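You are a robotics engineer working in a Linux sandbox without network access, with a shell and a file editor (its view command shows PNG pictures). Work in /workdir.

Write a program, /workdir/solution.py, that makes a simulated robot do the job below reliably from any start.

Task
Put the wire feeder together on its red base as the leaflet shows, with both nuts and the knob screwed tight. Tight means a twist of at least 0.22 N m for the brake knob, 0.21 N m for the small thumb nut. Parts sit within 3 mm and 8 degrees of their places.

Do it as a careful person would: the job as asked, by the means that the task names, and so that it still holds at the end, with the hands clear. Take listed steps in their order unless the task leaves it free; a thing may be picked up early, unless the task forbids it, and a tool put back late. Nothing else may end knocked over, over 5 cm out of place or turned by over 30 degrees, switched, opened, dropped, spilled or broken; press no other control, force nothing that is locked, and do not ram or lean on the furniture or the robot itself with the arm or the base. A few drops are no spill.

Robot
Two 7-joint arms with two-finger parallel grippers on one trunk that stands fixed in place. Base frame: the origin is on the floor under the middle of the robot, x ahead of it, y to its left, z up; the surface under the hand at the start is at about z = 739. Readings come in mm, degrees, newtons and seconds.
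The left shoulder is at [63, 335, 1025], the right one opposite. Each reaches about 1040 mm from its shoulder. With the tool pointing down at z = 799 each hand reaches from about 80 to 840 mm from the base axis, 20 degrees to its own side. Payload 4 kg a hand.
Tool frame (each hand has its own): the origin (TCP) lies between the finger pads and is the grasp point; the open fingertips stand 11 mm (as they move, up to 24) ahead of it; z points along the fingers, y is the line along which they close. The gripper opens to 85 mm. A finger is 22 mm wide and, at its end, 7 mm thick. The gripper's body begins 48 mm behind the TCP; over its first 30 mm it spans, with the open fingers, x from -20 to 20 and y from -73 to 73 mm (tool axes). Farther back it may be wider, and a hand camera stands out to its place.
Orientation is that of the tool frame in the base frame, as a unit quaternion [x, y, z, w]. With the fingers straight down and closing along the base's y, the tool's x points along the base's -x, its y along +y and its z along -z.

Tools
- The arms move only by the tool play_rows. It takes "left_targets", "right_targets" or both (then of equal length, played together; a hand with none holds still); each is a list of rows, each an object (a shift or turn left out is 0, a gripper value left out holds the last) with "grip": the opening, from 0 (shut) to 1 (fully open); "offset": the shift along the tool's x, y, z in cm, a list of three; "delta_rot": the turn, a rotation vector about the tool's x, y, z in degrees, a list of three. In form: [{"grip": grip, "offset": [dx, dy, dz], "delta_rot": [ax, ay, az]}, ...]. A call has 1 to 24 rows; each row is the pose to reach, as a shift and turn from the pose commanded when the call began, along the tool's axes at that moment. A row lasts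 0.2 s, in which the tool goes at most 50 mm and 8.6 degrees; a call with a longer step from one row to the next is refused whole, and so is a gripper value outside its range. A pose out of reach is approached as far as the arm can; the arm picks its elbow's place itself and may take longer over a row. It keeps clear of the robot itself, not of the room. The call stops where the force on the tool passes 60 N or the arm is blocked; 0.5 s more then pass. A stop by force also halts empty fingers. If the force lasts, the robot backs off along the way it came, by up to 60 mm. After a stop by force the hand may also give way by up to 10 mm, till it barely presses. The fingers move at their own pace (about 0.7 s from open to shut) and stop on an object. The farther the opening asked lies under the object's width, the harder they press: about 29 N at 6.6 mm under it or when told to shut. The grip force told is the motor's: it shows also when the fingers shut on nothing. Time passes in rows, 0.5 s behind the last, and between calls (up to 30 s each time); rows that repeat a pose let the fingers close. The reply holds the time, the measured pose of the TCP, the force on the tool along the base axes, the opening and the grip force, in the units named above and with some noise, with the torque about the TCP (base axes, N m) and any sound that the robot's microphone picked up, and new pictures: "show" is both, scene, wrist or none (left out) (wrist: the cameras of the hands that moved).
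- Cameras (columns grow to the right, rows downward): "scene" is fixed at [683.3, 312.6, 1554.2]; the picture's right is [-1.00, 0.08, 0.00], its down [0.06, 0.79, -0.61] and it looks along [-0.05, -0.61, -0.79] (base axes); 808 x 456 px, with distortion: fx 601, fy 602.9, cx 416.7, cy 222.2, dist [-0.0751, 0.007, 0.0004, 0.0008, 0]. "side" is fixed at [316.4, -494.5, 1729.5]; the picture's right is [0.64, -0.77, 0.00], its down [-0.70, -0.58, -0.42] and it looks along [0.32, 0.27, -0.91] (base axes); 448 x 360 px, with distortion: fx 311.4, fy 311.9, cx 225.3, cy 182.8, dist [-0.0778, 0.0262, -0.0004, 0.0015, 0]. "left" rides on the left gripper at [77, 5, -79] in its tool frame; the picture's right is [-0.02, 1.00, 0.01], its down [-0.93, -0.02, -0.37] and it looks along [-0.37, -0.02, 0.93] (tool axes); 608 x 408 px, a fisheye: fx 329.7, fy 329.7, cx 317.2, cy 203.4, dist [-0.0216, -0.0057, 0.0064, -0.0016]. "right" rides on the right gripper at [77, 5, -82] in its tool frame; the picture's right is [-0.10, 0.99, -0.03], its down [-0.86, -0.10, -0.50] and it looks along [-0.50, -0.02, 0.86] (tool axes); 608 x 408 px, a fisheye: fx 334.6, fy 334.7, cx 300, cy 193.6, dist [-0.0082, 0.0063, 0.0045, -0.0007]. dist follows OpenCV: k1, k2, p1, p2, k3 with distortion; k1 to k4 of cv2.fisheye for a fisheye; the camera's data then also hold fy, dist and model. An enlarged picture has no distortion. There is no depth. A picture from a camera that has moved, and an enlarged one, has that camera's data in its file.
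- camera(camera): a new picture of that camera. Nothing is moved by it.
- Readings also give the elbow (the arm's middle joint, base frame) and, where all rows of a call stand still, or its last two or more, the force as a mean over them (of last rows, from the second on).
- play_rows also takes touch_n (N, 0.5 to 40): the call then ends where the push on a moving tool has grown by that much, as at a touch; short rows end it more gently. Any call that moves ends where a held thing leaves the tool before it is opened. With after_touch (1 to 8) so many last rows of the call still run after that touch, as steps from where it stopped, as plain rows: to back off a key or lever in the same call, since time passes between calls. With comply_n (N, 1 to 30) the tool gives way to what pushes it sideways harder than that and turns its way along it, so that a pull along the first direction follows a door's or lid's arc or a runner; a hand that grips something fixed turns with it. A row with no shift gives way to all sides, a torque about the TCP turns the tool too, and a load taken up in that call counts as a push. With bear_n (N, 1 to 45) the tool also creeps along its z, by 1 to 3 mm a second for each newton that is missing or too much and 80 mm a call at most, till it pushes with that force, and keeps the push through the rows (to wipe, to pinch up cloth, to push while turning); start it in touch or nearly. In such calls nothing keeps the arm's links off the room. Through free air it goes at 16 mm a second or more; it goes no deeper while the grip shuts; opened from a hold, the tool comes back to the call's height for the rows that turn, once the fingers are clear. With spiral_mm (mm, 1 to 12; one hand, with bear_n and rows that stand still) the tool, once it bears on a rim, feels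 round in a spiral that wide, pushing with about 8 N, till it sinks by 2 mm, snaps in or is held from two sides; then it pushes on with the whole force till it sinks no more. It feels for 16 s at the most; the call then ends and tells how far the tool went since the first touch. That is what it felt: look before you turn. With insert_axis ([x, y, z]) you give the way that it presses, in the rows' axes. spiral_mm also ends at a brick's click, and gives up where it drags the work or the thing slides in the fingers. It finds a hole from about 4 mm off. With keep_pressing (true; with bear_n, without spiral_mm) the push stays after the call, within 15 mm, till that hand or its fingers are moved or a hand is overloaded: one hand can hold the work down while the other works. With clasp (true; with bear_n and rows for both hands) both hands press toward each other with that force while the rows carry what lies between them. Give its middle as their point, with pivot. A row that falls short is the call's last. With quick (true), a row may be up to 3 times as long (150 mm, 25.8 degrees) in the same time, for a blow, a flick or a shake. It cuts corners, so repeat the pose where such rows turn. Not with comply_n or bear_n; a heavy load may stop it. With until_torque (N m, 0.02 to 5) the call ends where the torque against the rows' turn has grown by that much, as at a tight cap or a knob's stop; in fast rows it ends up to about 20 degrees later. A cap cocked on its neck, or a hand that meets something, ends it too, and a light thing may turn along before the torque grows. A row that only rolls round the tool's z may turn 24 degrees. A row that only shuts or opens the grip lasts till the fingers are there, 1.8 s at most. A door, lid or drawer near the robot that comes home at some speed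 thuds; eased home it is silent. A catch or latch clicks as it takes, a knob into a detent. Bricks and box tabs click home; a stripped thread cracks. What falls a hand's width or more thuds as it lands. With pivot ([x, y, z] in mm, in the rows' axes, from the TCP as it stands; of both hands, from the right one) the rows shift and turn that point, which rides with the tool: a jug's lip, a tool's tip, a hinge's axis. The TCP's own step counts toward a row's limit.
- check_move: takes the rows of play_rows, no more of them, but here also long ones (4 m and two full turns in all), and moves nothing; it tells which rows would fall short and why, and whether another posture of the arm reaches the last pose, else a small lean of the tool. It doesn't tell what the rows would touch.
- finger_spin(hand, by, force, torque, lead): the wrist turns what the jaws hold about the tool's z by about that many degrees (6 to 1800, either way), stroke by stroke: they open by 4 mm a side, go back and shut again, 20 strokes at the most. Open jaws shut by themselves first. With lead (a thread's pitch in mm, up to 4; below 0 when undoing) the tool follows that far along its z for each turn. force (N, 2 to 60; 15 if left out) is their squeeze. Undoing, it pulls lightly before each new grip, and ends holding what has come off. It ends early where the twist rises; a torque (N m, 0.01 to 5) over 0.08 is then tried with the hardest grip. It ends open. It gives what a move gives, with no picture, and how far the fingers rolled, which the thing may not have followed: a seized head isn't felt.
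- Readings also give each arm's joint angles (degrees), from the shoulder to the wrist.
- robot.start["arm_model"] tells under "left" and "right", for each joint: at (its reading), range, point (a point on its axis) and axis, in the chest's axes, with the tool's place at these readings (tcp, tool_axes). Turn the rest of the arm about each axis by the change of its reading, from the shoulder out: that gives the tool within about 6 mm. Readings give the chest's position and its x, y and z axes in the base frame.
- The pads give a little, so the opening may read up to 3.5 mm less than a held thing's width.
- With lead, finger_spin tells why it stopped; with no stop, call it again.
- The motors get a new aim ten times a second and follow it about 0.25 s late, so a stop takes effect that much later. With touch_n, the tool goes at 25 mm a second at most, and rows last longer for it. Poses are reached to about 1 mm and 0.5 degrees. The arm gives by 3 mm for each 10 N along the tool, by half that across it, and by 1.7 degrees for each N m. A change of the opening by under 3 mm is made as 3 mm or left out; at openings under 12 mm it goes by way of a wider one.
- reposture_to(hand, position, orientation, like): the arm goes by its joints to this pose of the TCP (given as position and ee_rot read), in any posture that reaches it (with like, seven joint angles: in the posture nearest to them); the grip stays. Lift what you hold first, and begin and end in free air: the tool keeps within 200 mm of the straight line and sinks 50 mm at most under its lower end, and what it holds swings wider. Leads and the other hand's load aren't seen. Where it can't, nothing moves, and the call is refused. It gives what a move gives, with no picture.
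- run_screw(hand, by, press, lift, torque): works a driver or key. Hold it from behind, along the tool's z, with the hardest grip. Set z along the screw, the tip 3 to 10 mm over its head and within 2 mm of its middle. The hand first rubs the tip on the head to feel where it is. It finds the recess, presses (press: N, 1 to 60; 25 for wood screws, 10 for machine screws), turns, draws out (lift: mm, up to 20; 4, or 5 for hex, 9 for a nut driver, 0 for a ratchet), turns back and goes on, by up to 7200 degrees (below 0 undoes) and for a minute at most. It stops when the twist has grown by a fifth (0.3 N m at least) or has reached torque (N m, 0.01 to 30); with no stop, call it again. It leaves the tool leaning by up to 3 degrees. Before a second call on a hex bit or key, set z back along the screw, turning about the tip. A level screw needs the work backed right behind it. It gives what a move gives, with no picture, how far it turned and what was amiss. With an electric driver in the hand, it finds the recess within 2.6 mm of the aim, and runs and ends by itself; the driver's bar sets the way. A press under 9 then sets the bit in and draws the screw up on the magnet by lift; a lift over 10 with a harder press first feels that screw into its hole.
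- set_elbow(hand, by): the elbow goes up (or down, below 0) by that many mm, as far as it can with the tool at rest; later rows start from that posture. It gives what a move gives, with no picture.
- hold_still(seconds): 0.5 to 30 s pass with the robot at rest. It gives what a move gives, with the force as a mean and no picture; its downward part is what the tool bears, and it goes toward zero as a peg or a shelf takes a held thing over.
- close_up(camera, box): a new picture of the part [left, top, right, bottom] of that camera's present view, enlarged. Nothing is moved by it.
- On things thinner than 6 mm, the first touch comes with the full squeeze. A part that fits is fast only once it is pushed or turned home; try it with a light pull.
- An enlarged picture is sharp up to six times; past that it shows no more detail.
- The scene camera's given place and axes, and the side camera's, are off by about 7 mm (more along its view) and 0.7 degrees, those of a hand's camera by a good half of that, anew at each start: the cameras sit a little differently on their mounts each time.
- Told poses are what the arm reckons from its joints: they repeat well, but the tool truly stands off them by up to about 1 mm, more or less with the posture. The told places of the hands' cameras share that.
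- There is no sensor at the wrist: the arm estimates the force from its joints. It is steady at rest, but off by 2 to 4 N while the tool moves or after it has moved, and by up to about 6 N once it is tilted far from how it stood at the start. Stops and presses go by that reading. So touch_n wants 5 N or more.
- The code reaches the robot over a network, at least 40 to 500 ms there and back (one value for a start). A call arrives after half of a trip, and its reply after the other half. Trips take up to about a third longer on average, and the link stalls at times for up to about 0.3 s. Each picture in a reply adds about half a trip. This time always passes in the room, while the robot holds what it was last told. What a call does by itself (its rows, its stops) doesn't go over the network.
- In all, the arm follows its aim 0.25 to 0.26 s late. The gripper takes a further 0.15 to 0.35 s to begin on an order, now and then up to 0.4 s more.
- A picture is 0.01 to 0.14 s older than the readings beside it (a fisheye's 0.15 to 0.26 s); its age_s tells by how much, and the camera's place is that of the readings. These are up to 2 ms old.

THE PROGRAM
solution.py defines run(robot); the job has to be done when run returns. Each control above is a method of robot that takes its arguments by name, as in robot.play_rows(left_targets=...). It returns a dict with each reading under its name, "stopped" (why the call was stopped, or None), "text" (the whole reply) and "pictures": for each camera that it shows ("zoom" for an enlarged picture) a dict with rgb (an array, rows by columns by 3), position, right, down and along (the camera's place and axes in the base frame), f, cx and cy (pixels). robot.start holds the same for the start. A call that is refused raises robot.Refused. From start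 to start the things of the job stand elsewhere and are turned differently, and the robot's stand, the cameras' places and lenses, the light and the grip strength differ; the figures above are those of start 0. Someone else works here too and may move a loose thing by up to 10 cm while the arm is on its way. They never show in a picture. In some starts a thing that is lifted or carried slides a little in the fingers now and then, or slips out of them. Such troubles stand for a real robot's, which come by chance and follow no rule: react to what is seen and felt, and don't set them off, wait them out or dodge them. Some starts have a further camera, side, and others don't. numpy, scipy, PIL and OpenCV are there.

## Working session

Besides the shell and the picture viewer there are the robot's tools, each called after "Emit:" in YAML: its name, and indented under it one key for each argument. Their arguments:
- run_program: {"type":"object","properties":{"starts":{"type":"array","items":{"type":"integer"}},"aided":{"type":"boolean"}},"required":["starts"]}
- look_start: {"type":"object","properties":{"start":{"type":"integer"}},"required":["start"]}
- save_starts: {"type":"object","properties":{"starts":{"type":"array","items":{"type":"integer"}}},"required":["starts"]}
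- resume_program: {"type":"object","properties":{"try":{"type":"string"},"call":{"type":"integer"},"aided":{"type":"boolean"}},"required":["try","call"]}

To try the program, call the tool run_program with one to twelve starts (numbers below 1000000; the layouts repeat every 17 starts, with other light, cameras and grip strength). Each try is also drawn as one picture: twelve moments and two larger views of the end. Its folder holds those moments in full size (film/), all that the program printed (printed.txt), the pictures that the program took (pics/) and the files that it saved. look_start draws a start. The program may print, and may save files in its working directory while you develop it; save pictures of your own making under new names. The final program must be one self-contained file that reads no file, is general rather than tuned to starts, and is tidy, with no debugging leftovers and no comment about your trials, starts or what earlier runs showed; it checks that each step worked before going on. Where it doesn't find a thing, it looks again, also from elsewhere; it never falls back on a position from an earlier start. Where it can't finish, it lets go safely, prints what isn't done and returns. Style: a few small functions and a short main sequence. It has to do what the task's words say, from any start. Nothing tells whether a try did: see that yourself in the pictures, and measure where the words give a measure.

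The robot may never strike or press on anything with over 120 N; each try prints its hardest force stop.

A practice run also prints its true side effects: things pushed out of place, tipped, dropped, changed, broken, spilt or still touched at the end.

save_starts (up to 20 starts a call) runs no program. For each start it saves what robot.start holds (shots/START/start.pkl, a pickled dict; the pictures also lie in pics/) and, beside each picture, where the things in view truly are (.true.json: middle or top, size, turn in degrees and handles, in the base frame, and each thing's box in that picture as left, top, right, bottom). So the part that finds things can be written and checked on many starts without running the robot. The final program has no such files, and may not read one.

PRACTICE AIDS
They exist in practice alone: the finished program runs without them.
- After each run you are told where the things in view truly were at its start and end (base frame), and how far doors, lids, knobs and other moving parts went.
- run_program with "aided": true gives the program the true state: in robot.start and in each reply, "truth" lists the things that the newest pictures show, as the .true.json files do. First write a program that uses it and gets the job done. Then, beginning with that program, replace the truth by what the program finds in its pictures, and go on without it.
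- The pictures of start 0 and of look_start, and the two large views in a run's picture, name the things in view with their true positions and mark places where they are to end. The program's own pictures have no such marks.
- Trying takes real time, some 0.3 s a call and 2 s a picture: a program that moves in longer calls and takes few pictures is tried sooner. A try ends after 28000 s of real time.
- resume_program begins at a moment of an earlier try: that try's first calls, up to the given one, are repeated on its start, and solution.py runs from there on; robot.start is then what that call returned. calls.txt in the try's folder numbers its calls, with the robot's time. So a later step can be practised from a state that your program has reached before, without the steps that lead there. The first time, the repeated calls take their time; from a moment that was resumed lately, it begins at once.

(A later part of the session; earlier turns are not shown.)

```bash
cd /workdir && cat src/30_view.py src/40_hand.py
```

```text
# ---------------------------------------------------------------- pictures

def camera_pose(picture):
    T = pose(picture["position"])
    T[:3, :3] = Rotation.from_matrix(np.c_[picture["right"], picture["down"], picture["along"]]).as_matrix()
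    return T


def warped(image, H, size, border=cv2.BORDER_CONSTANT):
    return cv2.warpPerspective(image, H, size, flags=cv2.WARP_INVERSE_MAP | cv2.INTER_LINEAR, borderMode=border)


def redness(rgb):
    return (rgb[..., 0] - rgb[..., 1]) / (rgb[..., 0] + rgb[..., 1] + 20)


class View:
    """An enlarged picture of a hand's camera."""

    def __init__(self, hand, picture):
        self.hand, self.told = hand, camera_pose(picture)
        self.rgb = cv2.GaussianBlur(picture["rgb"].astype(np.float32), (0, 0), 0.7)
        self.shade = np.log(self.rgb.min(2) + 25)
        self.brightness = np.median(self.rgb[::8, ::8].max(2))
        self.K = np.array([[picture["f"], 0, picture["cx"]], [0, picture["f"], picture["cy"]], [0, 0, 1]])
        self.tool = self.told @ inv(hand.mount)
        self.clear = np.zeros(self.rgb.shape[:2], np.uint8)
        self.clear[4:-4, 4:-4] = 1
        for solid in finger_blocks(hand.width):
            self.hide(self.tool, solid, hand.doubt)

    @property
    def T(self):
        return self.told @ self.hand.correction

    def pixels(self, points):
        p = moved(inv(self.T), points) @ self.K.T
        return p[..., :2] / np.maximum(p[..., 2:], 1)

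    def from_plane(self, z):
        """The homography from (x, y) at height z to pixels."""
        P = self.K @ inv(self.T)[:3]
        return np.c_[P[:, :2], P[:, 2] * z + P[:, 3]]

    def colours(self, uv):
        return cv2.remap(self.rgb, uv.astype(np.float32), None, cv2.INTER_LINEAR, borderMode=cv2.BORDER_REPLICATE)

    def tones(self, points):
        """The colours at these points, as shares of the table's."""
        return (np.minimum(self.colours(self.pixels(points)[None])[0] / self.hand.tint, 255) + 10) / (self.brightness + 10)

    def hide(self, T, solid, margin):
        corners = self.pixels(moved(T, solid + margin * np.sign(solid - solid.mean(0))))
        cv2.fillConvexPoly(self.clear, cv2.convexHull(corners.clip(-3e4, 3e4).astype(np.int32)), 0)

    def shows(self, uv):
        u, v = uv.clip(0, np.array(self.clear.shape[::-1]) - 1).astype(int).T
        return self.clear[v, u] > 0

    def outline(self, T, solid):
        """Points of a convex solid along its outline, with the outline's outward normals in the picture."""
        uv = self.pixels(moved(T, solid))
        i = cv2.convexHull(uv.astype(np.float32), returnPoints=False)[:, 0]
        j = np.roll(i, -1)
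        side = uv[j] - uv[i]
        length = norm(side, axis=1) + 1e-9
        ends = np.cumsum(length)
        way = np.linspace(0, ends[-1], int(np.clip(ends[-1] / 5, 24, 240)), endpoint=False)
        k = np.searchsorted(ends, way, side="right")
        rest = ((ends[k] - way) / length[k])[:, None]
        points = solid[i[k]] * rest + solid[j[k]] * (1 - rest)
        seen = self.shows(self.pixels(moved(T, points)))
        return points[seen], (np.c_[side[k, 1], -side[k, 0]] / length[k, None])[seen]

    def edges(self, uv, normals, reach, red_inside):
        """How far along each normal the best edge lies (NaN: none); red_inside is 1, -1, or 0 for any edge."""
        t = np.arange(-reach - 3, reach + 4)
        rgb = self.colours(uv[:, None] + normals[:, None] * t[:, None])
        slope = norm(rgb[:, 3:-1] - rgb[:, 1:-3], axis=2)
        before, here, after = slope[:, :-2], slope[:, 1:-1], slope[:, 2:]
        merit = np.sqrt(here)
        if red_inside:
            merit = red_inside * (redness(rgb[:, 1:-5]) - redness(rgb[:, 5:-1])) - 0.1
        merit = merit * (here >= np.maximum(before, after)) * (here > 6) * np.exp(-0.5 * (t[3:-3] / reach) ** 2)
        exact = t[3:-3] + 0.5 * (before - after) / np.minimum(before - 2 * here + after, -1e-6)
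        return np.where(merit.max(1) > 0, exact[np.arange(len(uv)), merit.argmax(1)], np.nan)


def fit_outlines(views, outlines, place, slack, reaches):
    """Adjusts the parameters of place(x) till the outlines lie on edges in all views.

    `slack` is how far each parameter may be expected to go from zero.
    Returns the pose and the share of each outline that lies on an edge.
    """
    x, slack = np.zeros(len(slack)), np.array(slack, float)

    def misses(x):
        T = place(x)
        return [((view.pixels(moved(T, points)) - found) * normals).sum(1) for view, points, normals, found, _ in pairs]

    for reach in reaches:
        T, pairs = place(x), []
        for view, (number, (solid, red_inside)) in itertools.product(views, enumerate(outlines)):
            points, normals = view.outline(T, solid)
            if len(points):
                uv = view.pixels(moved(T, points))
                found = uv + normals * view.edges(uv, normals, reach, red_inside)[:, None]
                pairs.append((view, points, normals, found, number))
        x = least_squares(lambda x: np.nan_to_num(np.concatenate(misses(x) + [x / slack])), x,
                          loss="cauchy", f_scale=reach / 5, x_scale=slack, max_nfev=15).x
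    hits = np.zeros((len(outlines), 2))
    for pair, miss in zip(pairs, misses(x)):
        hits[pair[-1]] += (abs(miss) < 0.6 * reaches[-1]).sum(), len(miss)
    return place(x), (hits[:, 0] + 0.5) / (hits[:, 1] + 1)


# ---------------------------------------------------------------- the arms

UPPER_ARM, FOREARM, WRIST_TO_TCP = 420.8, 314.4, 309.5
FULLY_OPEN = 85.0


def fingertip(width):
    """How far ahead of the TCP the fingertips are at this opening."""
    return math.sqrt(57.5 ** 2 - (min(width, FULLY_OPEN) / 2 - 5.5) ** 2) - 33.1


def finger_blocks(width):
    w, tip = width / 2, fingertip(width)
    link = block((-14, 14), (w, w + 31), (-68 - w / 2, tip - 38))
    link[2::4, 1] = 66
    one = [block((-11, 11), (w, w + 7), (tip - 38, tip)), block((-8, 8), (w + 7, w + 13), (tip - 38, tip - 6)),
           link, block((-14, 14), (40, 66), (-90, -68 - w / 2)), block((-20, 20), (0, 40), (-90, -48))]
    return one + [solid * (1, -1, 1) for solid in one]


@functools.cache
def hand_points(width):
    """Points all over the fingers, the gripper's body, its cameras and the wrist."""
    boxes = [block((-54, -32), (-20, 20), (-119, -81)), block((38, 100), (-19, 19), (-120, -78)), block((38, 76), (-47, 47), (-168, -133))]
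    body = lathe(*((38 if z > -200 else 43, z) for z in range(-340, -89, 10)))[::2]
    return np.concatenate([body] + [filled(solid, np.interp(solid[:, 2].mean(), (-70, 0), (10, 3.5))) for solid in finger_blocks(width) + boxes])


class Hand:
    def __init__(self, robot, side):
        self.robot, self.side, self.sign = robot, side, 1 if side == "left" else -1
        self.shoulder = np.array([60.0, 330.0 * self.sign, robot.start["chest position"][2]])
        self.note(robot.start)
        self.aim = self.T
        place = (330, 520, 1100) if side == "left" else (380, -230, 1100)
        self.rest = tool_pose(place, self.outward(place))
        self.lens = robot.start["pictures"][side]
        self.mount = inv(self.T) @ camera_pose(self.lens)
        self.correction, self.doubt, self.tint = np.eye(4), 7.0, np.ones(3)

    def note(self, reply):
        self.T = pose(reply[self.side + "_position"])
        self.T[:3, :3] = Rotation.from_quat(reply[self.side + "_ee_rot"]).as_matrix()
        self.width, self.joints = reply[self.side + "_width"], np.array(reply[self.side + "_joint angles"])
        self.stopped = reply["stopped"]

    def posture(self, T):
        """The joint angles for a tool pose with the elbow straight up, or None if it is out of reach."""
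        arm = moved(T, (0, 0, -WRIST_TO_TCP)) - self.shoulder
        span, swing = norm(arm), bearing(arm)
        if not 360 < span < 726:
            return None
        lift = math.degrees(math.acos(arm[2] / span)
                            - math.acos((UPPER_ARM ** 2 + span ** 2 - FOREARM ** 2) / (2 * UPPER_ARM * span)))
        elbow = math.degrees(math.acos((span ** 2 - UPPER_ARM ** 2 - FOREARM ** 2) / (2 * UPPER_ARM * FOREARM)))
        R = pose(turn=(0, -lift - elbow, 0)) @ pose(turn=(0, 0, -swing)) @ T
        roll = (bearing(R[:, 2]) + 90) % 180 - 90
        R = pose(turn=(0, 0, -roll)) @ R
        bend, spin = bearing((R[2, 2], R[0, 2])), bearing((-R[1, 1], -R[1, 0]))
        if abs(bend) > 110 or abs(spin) > 150:
            return None
        return np.array([-self.sign * swing, lift, 0, elbow, self.sign * roll, bend, self.sign * spin])

    def tool_at(self, joints):
        a, b, c, d, e, f, g = joints * (-self.sign, 1, self.sign, 1, self.sign, 1, self.sign)
        T = pose(self.shoulder)
        for roll, bend, length in ((a, b, UPPER_ARM), (c, d, FOREARM), (e, f, WRIST_TO_TCP)):
            T = T @ pose(turn=(0, 0, roll)) @ pose(turn=(0, bend, 0)) @ pose((0, 0, length))
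        return T @ pose(turn=(0, 0, g + 180))

    def outward(self, point):
        return bearing(np.asarray(point)[:2] - self.shoulder[:2])

    def drawn_back(self, T, z, reach):
        """The pose raised to at least z and brought within `reach` of the shoulder."""
        arm = T[:2, 3] - self.shoulder[:2]
        return nudged(T, (*(unit(arm) * min(0, reach - norm(arm))), max(0, z - T[2, 3])))

    def sweep(self, start, end):
        """The tool's poses between two postures."""
        count = math.ceil((abs(end - start) * (1, 1, 1, 1, 0.5, 0.5, 0.15)).max() / 1.5)
        return map(self.tool_at, np.linspace(start, end, count + 1)[1:])

    def route(self, joints, goal, is_free, splits=3):
        """Poses through which the arm can swing from this posture to the goal; None if it finds none."""
        start, end = self.tool_at(joints), self.posture(goal)
        if end is None or not is_free(goal):
            return None
        if all(T[2, 3] > min(start[2, 3], goal[2, 3]) - 25 and is_free(T) for T in self.sweep(joints, end)):
            return [goal]
        middle = start @ pose(*np.divide(way_between(start, goal), 2))
        first = splits and self.route(joints, middle, is_free, splits - 1)
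        second = first and self.route(self.posture(middle), goal, is_free, splits - 1)
        return first + second if second else None

    def swing_to(self, T, splits=2):
        """A long move, made by the joints so that the elbow stays up and off the walls."""
        joints = self.posture(T)
        if joints is None or splits < 0:
            raise Setback("the arm finds no way")
        try:
            self.note(self.robot.reposture_to(hand=self.side, position=T[:3, 3].tolist(), like=joints.tolist(),
                                              orientation=Rotation.from_matrix(T[:3, :3]).as_quat().tolist()))
        except self.robot.Refused:
            self.swing_to(self.tool_at((self.joints + joints) / 2), splits - 1)
            self.swing_to(T, splits - 1)
        self.aim = self.T if self.stopped else T
        if self.stopped:
            raise Setback(f"the arm was stopped: {self.stopped}")

    def park(self):
        self.swing_to(self.rest)

    def play(self, rows, **options):
        self.note(self.robot.play_rows(**{self.side + "_targets": rows}, **options))
        step = pose(10 * np.array(rows[-1].get("offset", (0, 0, 0))), rows[-1].get("delta_rot", (0, 0, 0)))
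        self.aim = self.T if self.stopped else self.aim @ step

    def glide_to(self, T, step=25.0, rest=0, **options):
        """A short straight move."""
        shift, turn = way_between(self.aim, T)
        count = int(np.clip(math.ceil(max(norm(shift) / step, norm(turn) / 6)), 1, 24 - rest))
        shares = np.minimum(np.arange(1, count + rest + 1) / count, 1)
        self.play([{"offset": (shift * s / 10).round(2).tolist(), "delta_rot": (turn * s).round(1).tolist()}
                   for s in shares], **options)

    def level_to(self, z, **options):
        self.glide_to(lifted(self.aim, z - self.aim[2, 3]), **options)

    def feel_for_hole(self):
        """Feels round in a spiral, pressing lightly; True if the tool sank."""
        before = self.T[2, 3]
        self.play([{}] * 10, bear_n=8, spiral_mm=3)
        self.aim = nudged(self.aim, (self.T - self.aim)[:3, 3])
        return self.T[2, 3] < before - 1.5

    def grip(self, width):
        self.play([{"grip": min(float(width) / FULLY_OPEN, 1.0)}])

    def look(self, points, margin):
        """An enlarged picture of these points and a margin round them, taken once the arm is at rest."""
        self.note(self.robot.hold_still(seconds=0.5))
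        p = moved(inv(self.T @ self.mount @ self.correction), np.atleast_2d(points))
        size, f = np.array(self.lens["rgb"].shape[1::-1]), self.lens["f"]
        uv = (self.lens["cx"], self.lens["cy"]) + f * unit(p[:, :2]) * np.arccos(unit(p)[:, 2:])
        middle = np.clip((uv.min(0) + uv.max(0)) / 2, 20, size - 20)
        half = np.min([np.ptp(uv, axis=0) / 2 + f * math.atan2(margin, norm(p.mean(0))), middle, size - middle], 0)
        box = np.r_[middle - half, middle + half].astype(int).tolist()
        return View(self, self.robot.close_up(camera=self.side, box=box)["pictures"]["zoom"])

    def viewpoint(self, target, distance, heading, tilt):
        """The tool pose that has the target this far from the camera, in the part of its view free of fingers."""
        T = tool_pose(target, heading, tilt)
        return T @ pose(-self.mount[:3, 3] - distance * unit(np.array([-0.22, 0, 1])))
```

```bash
cd /workdir && cat src/50_base.py src/60_room.py src/70_parts.py src/80_bench.py
```

```text
# ---------------------------------------------------------------- finding the base

MAP_CORNER, MAP_SIZE = np.array([200, -860]), (1000, 1400)


def flattened(view, z):
    """The picture laid onto the level z as a map of one pixel a mm, and where that map is valid."""
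    H = view.from_plane(z) @ np.array([[1, 0, MAP_CORNER[0]], [0, 1, MAP_CORNER[1]], [0, 0, 1.0]])
    return warped(view.rgb, H, MAP_SIZE), warped(view.clear, H, MAP_SIZE)


def scan_table(hand, variant):
    """Overlapping pictures of the whole work area; each variant takes them from other places."""
    views, columns = [], list(enumerate(np.linspace(-1, 1, 7)))
    for x_eye, x_target, row in ((400, 500, columns), (540, 820, columns[::-1])):
        for number, across in row:
            stagger = 35 * (-1) ** (number + variant)
            eye = np.array([x_eye + stagger, -10 + 230 * across, TABLE_GUESS + 450 + 30 * (variant % 3)])
            target = np.array([x_target, -130 + 470 * across, TABLE_GUESS])
            sight = target - eye
            tilt = 12 + math.degrees(math.acos(-unit(sight)[2]))
            T = hand.viewpoint(target, norm(sight), bearing(sight), tilt)
            if hand.posture(T) is not None:
                hand.swing_to(T)
                views.append(hand.look(target, 0.55 * norm(sight)))
    return views


def spot_base(views):
    """The place, direction (but for a half turn) and scale of the long red plate."""
    maps = [flattened(view, TABLE_GUESS + PLATE_TOP) for view in views]
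    red = sum((redness(rgb) - np.median(redness(rgb)[valid > 0]) > 0.16) * valid for rgb, valid in maps)
    mask = (red > 0.5 * sum(valid for _, valid in maps)).astype(np.uint8)
    found = []
    for contour in cv2.findContours(mask, cv2.RETR_EXTERNAL, cv2.CHAIN_APPROX_SIMPLE)[0]:
        middle, (a, b), angle = cv2.minAreaRect(contour)
        if 220 < max(a, b) < 340 and 65 < min(a, b) < 125:
            guess = pose((*(MAP_CORNER + middle), TABLE_GUESS), (0, 0, angle + 90 * (b > a)), max(a, b) / 275)
            found.append((cv2.contourArea(contour) / (a * b), guess))
    if not found:
        raise Setback("the red base is not in sight")
    return max(found, key=lambda item: item[0])[1]


def find_base(views):
    guess = spot_base(views)
    fits = [fit_outlines(views, BASE_OUTLINES, lambda x: nudged(guess, x[:3], (0, 0, flip + x[3]), 1 + x[4]),
                         (10, 10, 10, 5, 0.05), (20, 12, 8)) for flip in (0, 180)]
    return max(fits, key=lambda fit: fit[1].sum())[0]


def find_base_again(views, base):
    seen = spot_base(views)
    turn = (bearing(seen[:, 0]) - bearing(base[:, 0]) + 90) % 180 - 90
    guess = nudged(base, (*(seen - base)[:2, 3], 0), (0, 0, turn))
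    return fit_outlines(views, BASE_OUTLINES, lambda x: nudged(guess, (x[0], x[1], 0), (0, 0, x[2])), (10, 10, 5), (20, 10, 5))[0]


def calibrate(hand, base, far_views):
    """Looks at the base from all sides, and finds how the camera truly sits and where the base is."""
    middle, views = moved(base, (0, 0, PLATE_TOP)), list(far_views)
    for distance, turn, tilt in ((240, 135, 0), (310, 45, 0), (240, -45, 0), (260, -80, 45), (310, -135, 0)):
        hand.swing_to(hand.viewpoint(middle, distance, hand.outward(middle) + turn, tilt))
        views.append(hand.look(middle, 160))

    def place(x):
        hand.correction = pose(x[5:8], x[8:])
        return nudged(base, x[:3], (0, 0, x[3]), 1 + x[4])

    base, support = fit_outlines(views, BASE_OUTLINES, place, (10, 10, 10, 5, 0.05, 5, 5, 5, 1, 1, 1), (24, 14, 8, 4, 3))
    if support.mean() < 0.5:
        raise Setback("the pictures of the base do not agree")
    table = np.median([view.rgb[::8, ::8] for view in views[len(far_views):]], (0, 1, 2))
    hand.doubt, hand.tint = 0.7, table / table.max()
    return base


# ---------------------------------------------------------------- what is in the way

AMPLE, SCANT = 12.0, 2.5


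def blurred(image, sigma):
    return cv2.GaussianBlur(image, (0, 0), sigma)


def relief(views, table):
    """Points on the edges of all that stands on the table: along each ray, the level at which the views agree."""
    eye = pose(np.mean([view.T[:3, 3] for view in views], 0), (180, 0, 0)) @ pose(turn=(0, 32, 0))
    P, size, details = np.array([[260, 0, 300], [0, 260, 380], [0, 0, 1]]) @ inv(eye)[:3], (580, 840), []
    for view in views:
        detail = blurred(view.shade, 1.0) - blurred(view.shade, 2.2)
        details.append(view.clear * detail / np.sqrt(blurred(detail ** 2, 3) + 0.005 ** 2))
    levels = table + np.arange(-20, 300, 4)
    best, usual, level, picture = np.zeros((4, *size[::-1]), np.float32)
    for z in levels:
        count, total, power = np.zeros((3, *size[::-1]), np.float32)
        for view, detail in zip(views, details):
            H = view.from_plane(z) @ inv(np.c_[P[:, :2], P[:, 2] * z + P[:, 3]])
            layer = warped(detail, H, size)
            count += layer != 0
            total += layer
            power += layer ** 2
        agreement = blurred((total ** 2 - power) / np.maximum(count - 1, 1), 2) / (blurred(power, 2) + 0.05 * count + 0.3)
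        usual += np.maximum(agreement, 0) / len(levels)
        better = agreement > best
        best[better], level[better], picture[better] = agreement[better], z, (total / (count + 0.01))[better]
    sure = np.where((best > 0.55) & (usual < 0.4 * best), level, 0).astype(np.int16)
    cv2.filterSpeckles(sure, 0, 90, 5)
    v, u = np.nonzero((sure > 0) & (np.hypot(*np.gradient(picture)) > 0.45))
    rays = np.c_[u, v, np.ones(len(u))] @ inv(P[:, :3]).T
    points = eye[:3, 3] + rays * ((level[v, u] - eye[2, 3]) / rays[:, 2])[:, None]
    return points[np.unique(points // 3, axis=0, return_index=True)[1]]


def walls_in(points, table, base):
    """The walls along the table's right and far edges, as rows (a, b, c) with a x + b y + c > 0 on this side."""
    edges = points[abs(points[:, 2] - table) < 10, :2]
    right, lines = edges[edges[:, 1] < base[1, 3] - 100], []
    for angle in np.radians(np.arange(-30, 30, 0.25)):
        inward = np.array([-math.sin(angle), math.cos(angle)])
        counts, offsets = np.histogram(right @ inward, np.arange(-1500, 500, 2))
        counts = np.convolve(counts, np.ones(5), "same")
        lines.append((counts.max(), *inward, -offsets[counts.argmax()] - 3))
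    _, a, b, c = max(lines)
    return np.array([[a, b, c], [-b, a, np.percentile(edges @ (b, -a), 99) - 10]])


def standing(points, table):
    """Those points that are joined to the table; the others are mismatches."""
    points = points[points[:, 2] > table + 6]
    cells = tuple(((points - points.min(0)) // 12).astype(int).T)
    grid = np.zeros(np.max(cells, 1) + 1, bool)
    grid[cells] = True
    groups = ndimage.label(grid, np.ones((3, 3, 3)))[0][cells]
    return points[np.isin(groups, groups[points[:, 2] < table + 45])]


class Obstacles:
    def __init__(self, points, walls, table):
        self.tree, self.walls, self.table = cKDTree(points), walls, table

    def distances(self, points, most):
        to_things = self.tree.query(points, distance_upper_bound=most)[0]
        to_walls = (points[:, :2] @ self.walls[:, :2].T + self.walls[:, 2]).min(1)
        return np.minimum(np.minimum(to_things, to_walls), most)

    def room(self, T, shape):
        """The least free space round points that ride with the tool; those far up the hand need more."""
        points, margin = moved(T, shape), 0.07 * np.clip(10 - shape[:, 2], 0, 250)
        if (points[:, 2] - self.table < 0.6 * margin - 0.5).any():
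            return -math.inf
        return min((self.distances(points, 30) - margin).min(), AMPLE)


# ---------------------------------------------------------------- finding the parts

def edge_directions(shade):
    """The doubled direction of the edges as a vector, of length near 1 on the crest of a clear edge."""
    gx, gy = (cv2.Sobel(shade, cv2.CV_32F, *order, scale=1 / 8) for order in ((1, 0), (0, 1)))
    power = gx * gx + gy * gy
    return np.array([gx * gx - gy * gy, 2 * gx * gy]) / (cv2.dilate(power, np.ones((5, 5))) + 0.022 ** 2)


def stencil(part, level, slant, cell):
    """The edge directions of a part's outline and holes, cast at a slant onto a level."""
    reach, total = int(1.1 * norm(part.kind.half) * (1 + 2 * norm(slant)) / cell) + 3, 0
    weights = [1.0] + [0.35] * (len(part.outlines) - 1)
    for weight, (solid, _) in zip(weights, part.outlines):
        points, image = moved(part.T, solid) - (*part.T[:2, 3], level), np.zeros((8 * reach + 4,) * 2, np.float32)
        corners = 4 * ((points[:, :2] + slant * points[:, 2:]) / cell + reach) + 2
        cv2.fillConvexPoly(image, cv2.convexHull(corners.astype(np.int32)), 1.0)
        edges = edge_directions(cv2.resize(image, None, fx=0.25, fy=0.25, interpolation=cv2.INTER_AREA))
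        total = total + weight / sum(weights) * edges / norm(edges, axis=0).sum()
    return total


def hues(views, points):
    """The warmth, greenness and brightness at these points against the table's, as logarithms."""
    shown = [view for view in views if view.shows(view.pixels(points)).mean() > 0.5] or views
    red, green, blue = np.log(np.median([view.tones(points) for view in shown], 0)).T
    return np.c_[red - blue, green - (red + blue) / 2, np.max([red, green, blue], 0).clip(max=0.4)]


def colour_likeness(views, part):
    """Near 1 if the colour is right and no leaves grow from the thing, as from a hub of the other kit."""
    face = moved(part.T, 0.72 * part.kind.points)
    face[:, 2] = part.top if part.way_up else part.T[2, 3]
    miss = (np.median(hues(views, face), 0) - part.kind.colour) / (0.25 + 0.35 * abs(part.kind.colour[0]), 0.3, 0.6)
    leaves = hues(views, part.T[:3, 3] + lathe((24, 0)))[:, 1] > 0.4
    return math.exp(-(miss ** 4).sum()) * (not (leaves & np.roll(leaves, 24)).any())


def matches(views, sample, reach, cell):
    """Scored sightings of the sample's shape within `reach` of it, on the same face and level; the best first."""
    kind, lying, size = sample.kind, sample.T, (int(2 * reach / cell),) * 2
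    grid = np.array([[cell, 0, lying[0, 3] - reach], [0, cell, lying[1, 3] - reach], [0, 0, 1]])
    level = lying[2, 3] if kind.round and not sample.way_up else sample.top - 0.5
    edges, count = 0, 0
    for view in views:
        H = view.from_plane(level) @ grid
        shown = warped(view.clear, H, size)
        edges, count = edges + shown * edge_directions(warped(view.shade, H, size, cv2.BORDER_REPLICATE)), count + shown
    edges /= np.maximum(count, min(len(views), 3))
    sight = lying[:3, 3] - views[0].T[:3, 3]
    slant = sight[:2] / -sight[2] * (len(views) == 1)
    turns = np.arange(0, sample.period or 1, math.degrees(2.2 * cell / kind.half.max()))
    poses = [nudged(lying, turn=(0, 0, turn)) for turn in turns]
    best, which = np.zeros(size, np.float32), np.zeros(size, int)
    for number, T in enumerate(poses):
        score = sum(cv2.filter2D(e, -1, s) for e, s in zip(edges, stencil(Part(kind, T), level, slant, cell)))
        which[score > best], best = number, np.maximum(best, score)
    peaks = np.argwhere((best > 0.15) & (best == cv2.dilate(best, np.ones((21, 21)))))
    return [(best[v, u], Part(kind, nudged(poses[which[v, u]], (u * cell - reach, v * cell - reach, 0))))
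            for v, u in sorted(peaks, key=lambda peak: -best[tuple(peak)])[:60]]


def refined(view, part, may_lean):
    """How well a close view bears out about this pose, and the part with its place and turn put right."""
    T, support = fit_outlines([view], part.outlines, lambda x: nudged(part.T, (*x[:2], 0), x[2:] * (may_lean, may_lean, 1)),
                              (2, 2, 9, 9, 3), (16, 10, 6, 4))
    level = nudged(part.T, (T - part.T)[:3, 3], (0, 0, bearing((T @ inv(part.T))[:, 0])))
    return support.mean() + 0.1 * (part.way_up == 1), Part(part.kind, level)


def best_fit(view, guesses, may_lean):
    """The merit and the pose, near one of the guesses, that best explain a close view."""
    found = []
    for guess in guesses:
        size = guess.kind.half.max()
        near = [part for _, part in matches([view], guess, 1.5 * size + 25, max(0.4, size / 50)) if apart(part.T, guess.T) < 14]
        for part, turn in itertools.product([guess] + near[:3], range(0, guess.period or 1, 180)):
            found.append(refined(view, Part(part.kind, nudged(part.T, turn=(0, 0, turn))), may_lean))
    return max(found, key=lambda item: item[0])


def band_up(view, guide):
    """The pose of a wire guide with its z toward the end that has the green band."""
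    girth = guide.kind.points[abs(guide.kind.points[:, 2]) < 1]
    facing = girth[np.argsort(norm(moved(guide.T, girth) - view.T[:3, 3], axis=1))[:5]]
    heights = np.outer((1, -1), GREEN_BAND + np.arange(-3, 4)).ravel()
    greenest = max(heights, key=lambda z: np.median(hues([view], moved(guide.T, facing + (0, 0, z)))[:, 1]))
    return guide.T @ pose(turn=(180 * (greenest < 0), 0, 0))


# ---------------------------------------------------------------- the work bench

DETOURS = [(0, 1100), (110, 1100), (110, 800), (110, 700), (160, 620), (160, 520), (240, 620), (330, 500)]


class Bench:
    """What is known of the base, of the parts and of all that is in the way."""

    def __init__(self, hand):
        self.hand, self.base, self.surveys = hand, None, 0
        self.loose, self.fitted, self.empty_places, self.hold = [], [], [], None

    @property
    def seated(self):
        return [Part(part.kind, self.base @ part.T) for part in self.fitted]

    @property
    def holding(self):
        return self.hold is not None and self.hold.width - 4 < self.hand.width < self.hold.opening - 3

    def off_plate(self, points, margin=0):
        return (abs(moved(inv(self.base), points)[..., :2]) > PLATE[-1, :2] + margin).any(-1)

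    def survey(self, wanted, mishaps=()):
        """Looks over the whole table, and notes the base, the loose parts and all else that stands there."""
        self.retire()
        if not self.hold:
            self.hand.grip(FULLY_OPEN)
        self.surveys += 1
        views = scan_table(self.hand, self.surveys - 1)
        if self.base is None:
            self.base = calibrate(self.hand, find_base(views), views)
            self.table, self.scale = self.base[2, 3], norm(self.base[:3, 0])
            self.front = moved(self.base, PLATE)[:, 0].min()
        else:
            self.base = find_base_again(views, self.base)
        self.loose = self.sightings(views, wanted, mishaps)
        points = relief(views, self.table)
        points = points[self.off_plate(points, 8)]
        for part in self.loose:
            points = points[cKDTree(part.points).query(points)[0] > 12 + 0.15 * part.kind.half.max()]
        self.walls = walls_in(points, self.table, self.base)
        self.others = standing(points[(points[:, :2] @ self.walls[:, :2].T + self.walls[:, 2] > 25).all(1)], self.table)

    def resting(self, kind, face, xy, level):
        part = Part(kind, pose((*xy, level), scale=self.scale) @ face)
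        return Part(kind, lifted(part.T, level - part.bottom))

    def candidates(self, views, kind, wanted, mishaps):
        """Scored shapes of a kind. The wanted one is sought on all faces, and near mishaps also on top of things."""
        cell = max(1, kind.half.max() / 30)
        for face in kind.faces if kind is wanted else kind.faces[:1]:
            yield from matches(views, self.resting(kind, face, (650, -160), self.table), 650, cell)
            for spot, height in itertools.product(mishaps if kind is wanted else (), range(4, 70, 3)):
                yield from matches(views, self.resting(kind, face, spot, self.table + height * self.scale), 180, cell)[:5]

    def sightings(self, views, wanted, mishaps):
        """The likeliest loose parts, of each kind as many as are not yet on the base."""
        missing = {kind: len(kind.places) - sum(part.kind is kind for part in self.fitted) for kind in LEAFLET}
        found, parts = [], []
        for kind in filter(missing.get, LEAFLET):
            for score, part in self.candidates(views, kind, wanted, mishaps):
                score *= colour_likeness(views, part)
                doubts = [apart(part.T, T) < 10 for T in self.empty_places] + [
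                    part.way_up < 1, part.bottom > self.table + 2, (apart(part.T, self.base) / 520) ** 6]
                if score > 0.18 and (part.bottom > self.table + 2 or self.off_plate(part.T[:3, 3])):
                    found.append((score * 0.7 ** sum(doubts), part))
        for _, part in sorted(found, key=lambda item: -item[0]):
            if missing[part.kind] and not any(other.overlaps(part) for other in parts + self.seated):
                missing[part.kind] -= 1
                parts.append(part)
        return parts

    def inspect(self, part):
        """Takes a close look at a loose part and puts its pose right; True if it lay about as expected."""
        kind, view = part.kind, self.hand.look(part.points, 28)
        guesses = [part] + [self.resting(kind, face, part.T[:2, 3], part.bottom) for face in kind.faces]
        merit, seen = best_fit(view, guesses, may_lean=part.bottom > self.table + 2)
        if merit < 0.6:
            self.empty_places.append(part.T)
            raise Setback(f"the {kind.name} is not where it was seen")
        expected = apart(seen.T, part.T) < 6 and abs(seen.way_up) == abs(part.way_up)
        part.T = seen.T if kind.holes else band_up(view, seen)
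        self.front = min(self.front, part.T[0, 3])
        return expected

    def check_base(self, seat):
        """Finds the base anew from where the hand is; False if it is not where it was."""
        view = self.hand.look(moved(self.base, (*seat[:2, 3], PLATE_TOP)), 150)
        for part in self.seated + ([Part(self.hold.load.kind, view.tool @ self.hold.load.T)] if self.hold else []):
            view.hide(part.T, part.kind.points, 1.5)
        base, support = fit_outlines([view], BASE_OUTLINES, lambda x: nudged(self.base, (x[0], x[1], 0), (0, 0, x[2])),
                                     (2, 2, 1), (16, 8, 4, 3))
        if support[0] > 0.6:
            self.base = base
        return support[0] > 0.6

    def obstacles(self, without=None):
        parts = [part.points for part in self.loose + self.seated if part is not without]
        return Obstacles(np.concatenate([self.others, moved(self.base, BASE_POINTS)] + parts), self.walls, self.table)

    def retire(self):
        if self.base is None:
            self.hand.park()
        else:
            self.travel(self.hand.rest)

    def travel(self, goal, opening=0):
        """Takes the hand to about `goal` by the most direct way on which it and its load clear everything."""
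        hand, obstacles = self.hand, self.obstacles()
        if opening and abs(opening - hand.width) > 2:
            hand.grip(opening)
        if apart(hand.aim, goal) < 6 and abs(hand.aim - goal)[:3, :3].max() < 0.06:
            return
        shape = np.concatenate([hand_points(round(hand.width))] + ([self.hold.load.points] if self.hold else []))
        needed = min(obstacles.room(hand.aim, shape), obstacles.room(goal, shape), 10) - 2
        for height, reach in DETOURS:
            way, joints = [hand.aim], hand.joints
            for T in [hand.drawn_back(end, self.table + height, reach) for end in (hand.aim, goal)] + [goal]:
                if np.allclose(T, way[-1]):
                    continue
                leg = hand.route(joints, T, lambda at: obstacles.room(at, shape) > needed)
                if leg is None:
                    break
                way, joints = way + leg, hand.posture(T)
            else:
                for T in way[1:]:
                    hand.swing_to(T)
                return
        raise Setback("there is no free way for the hand")
```

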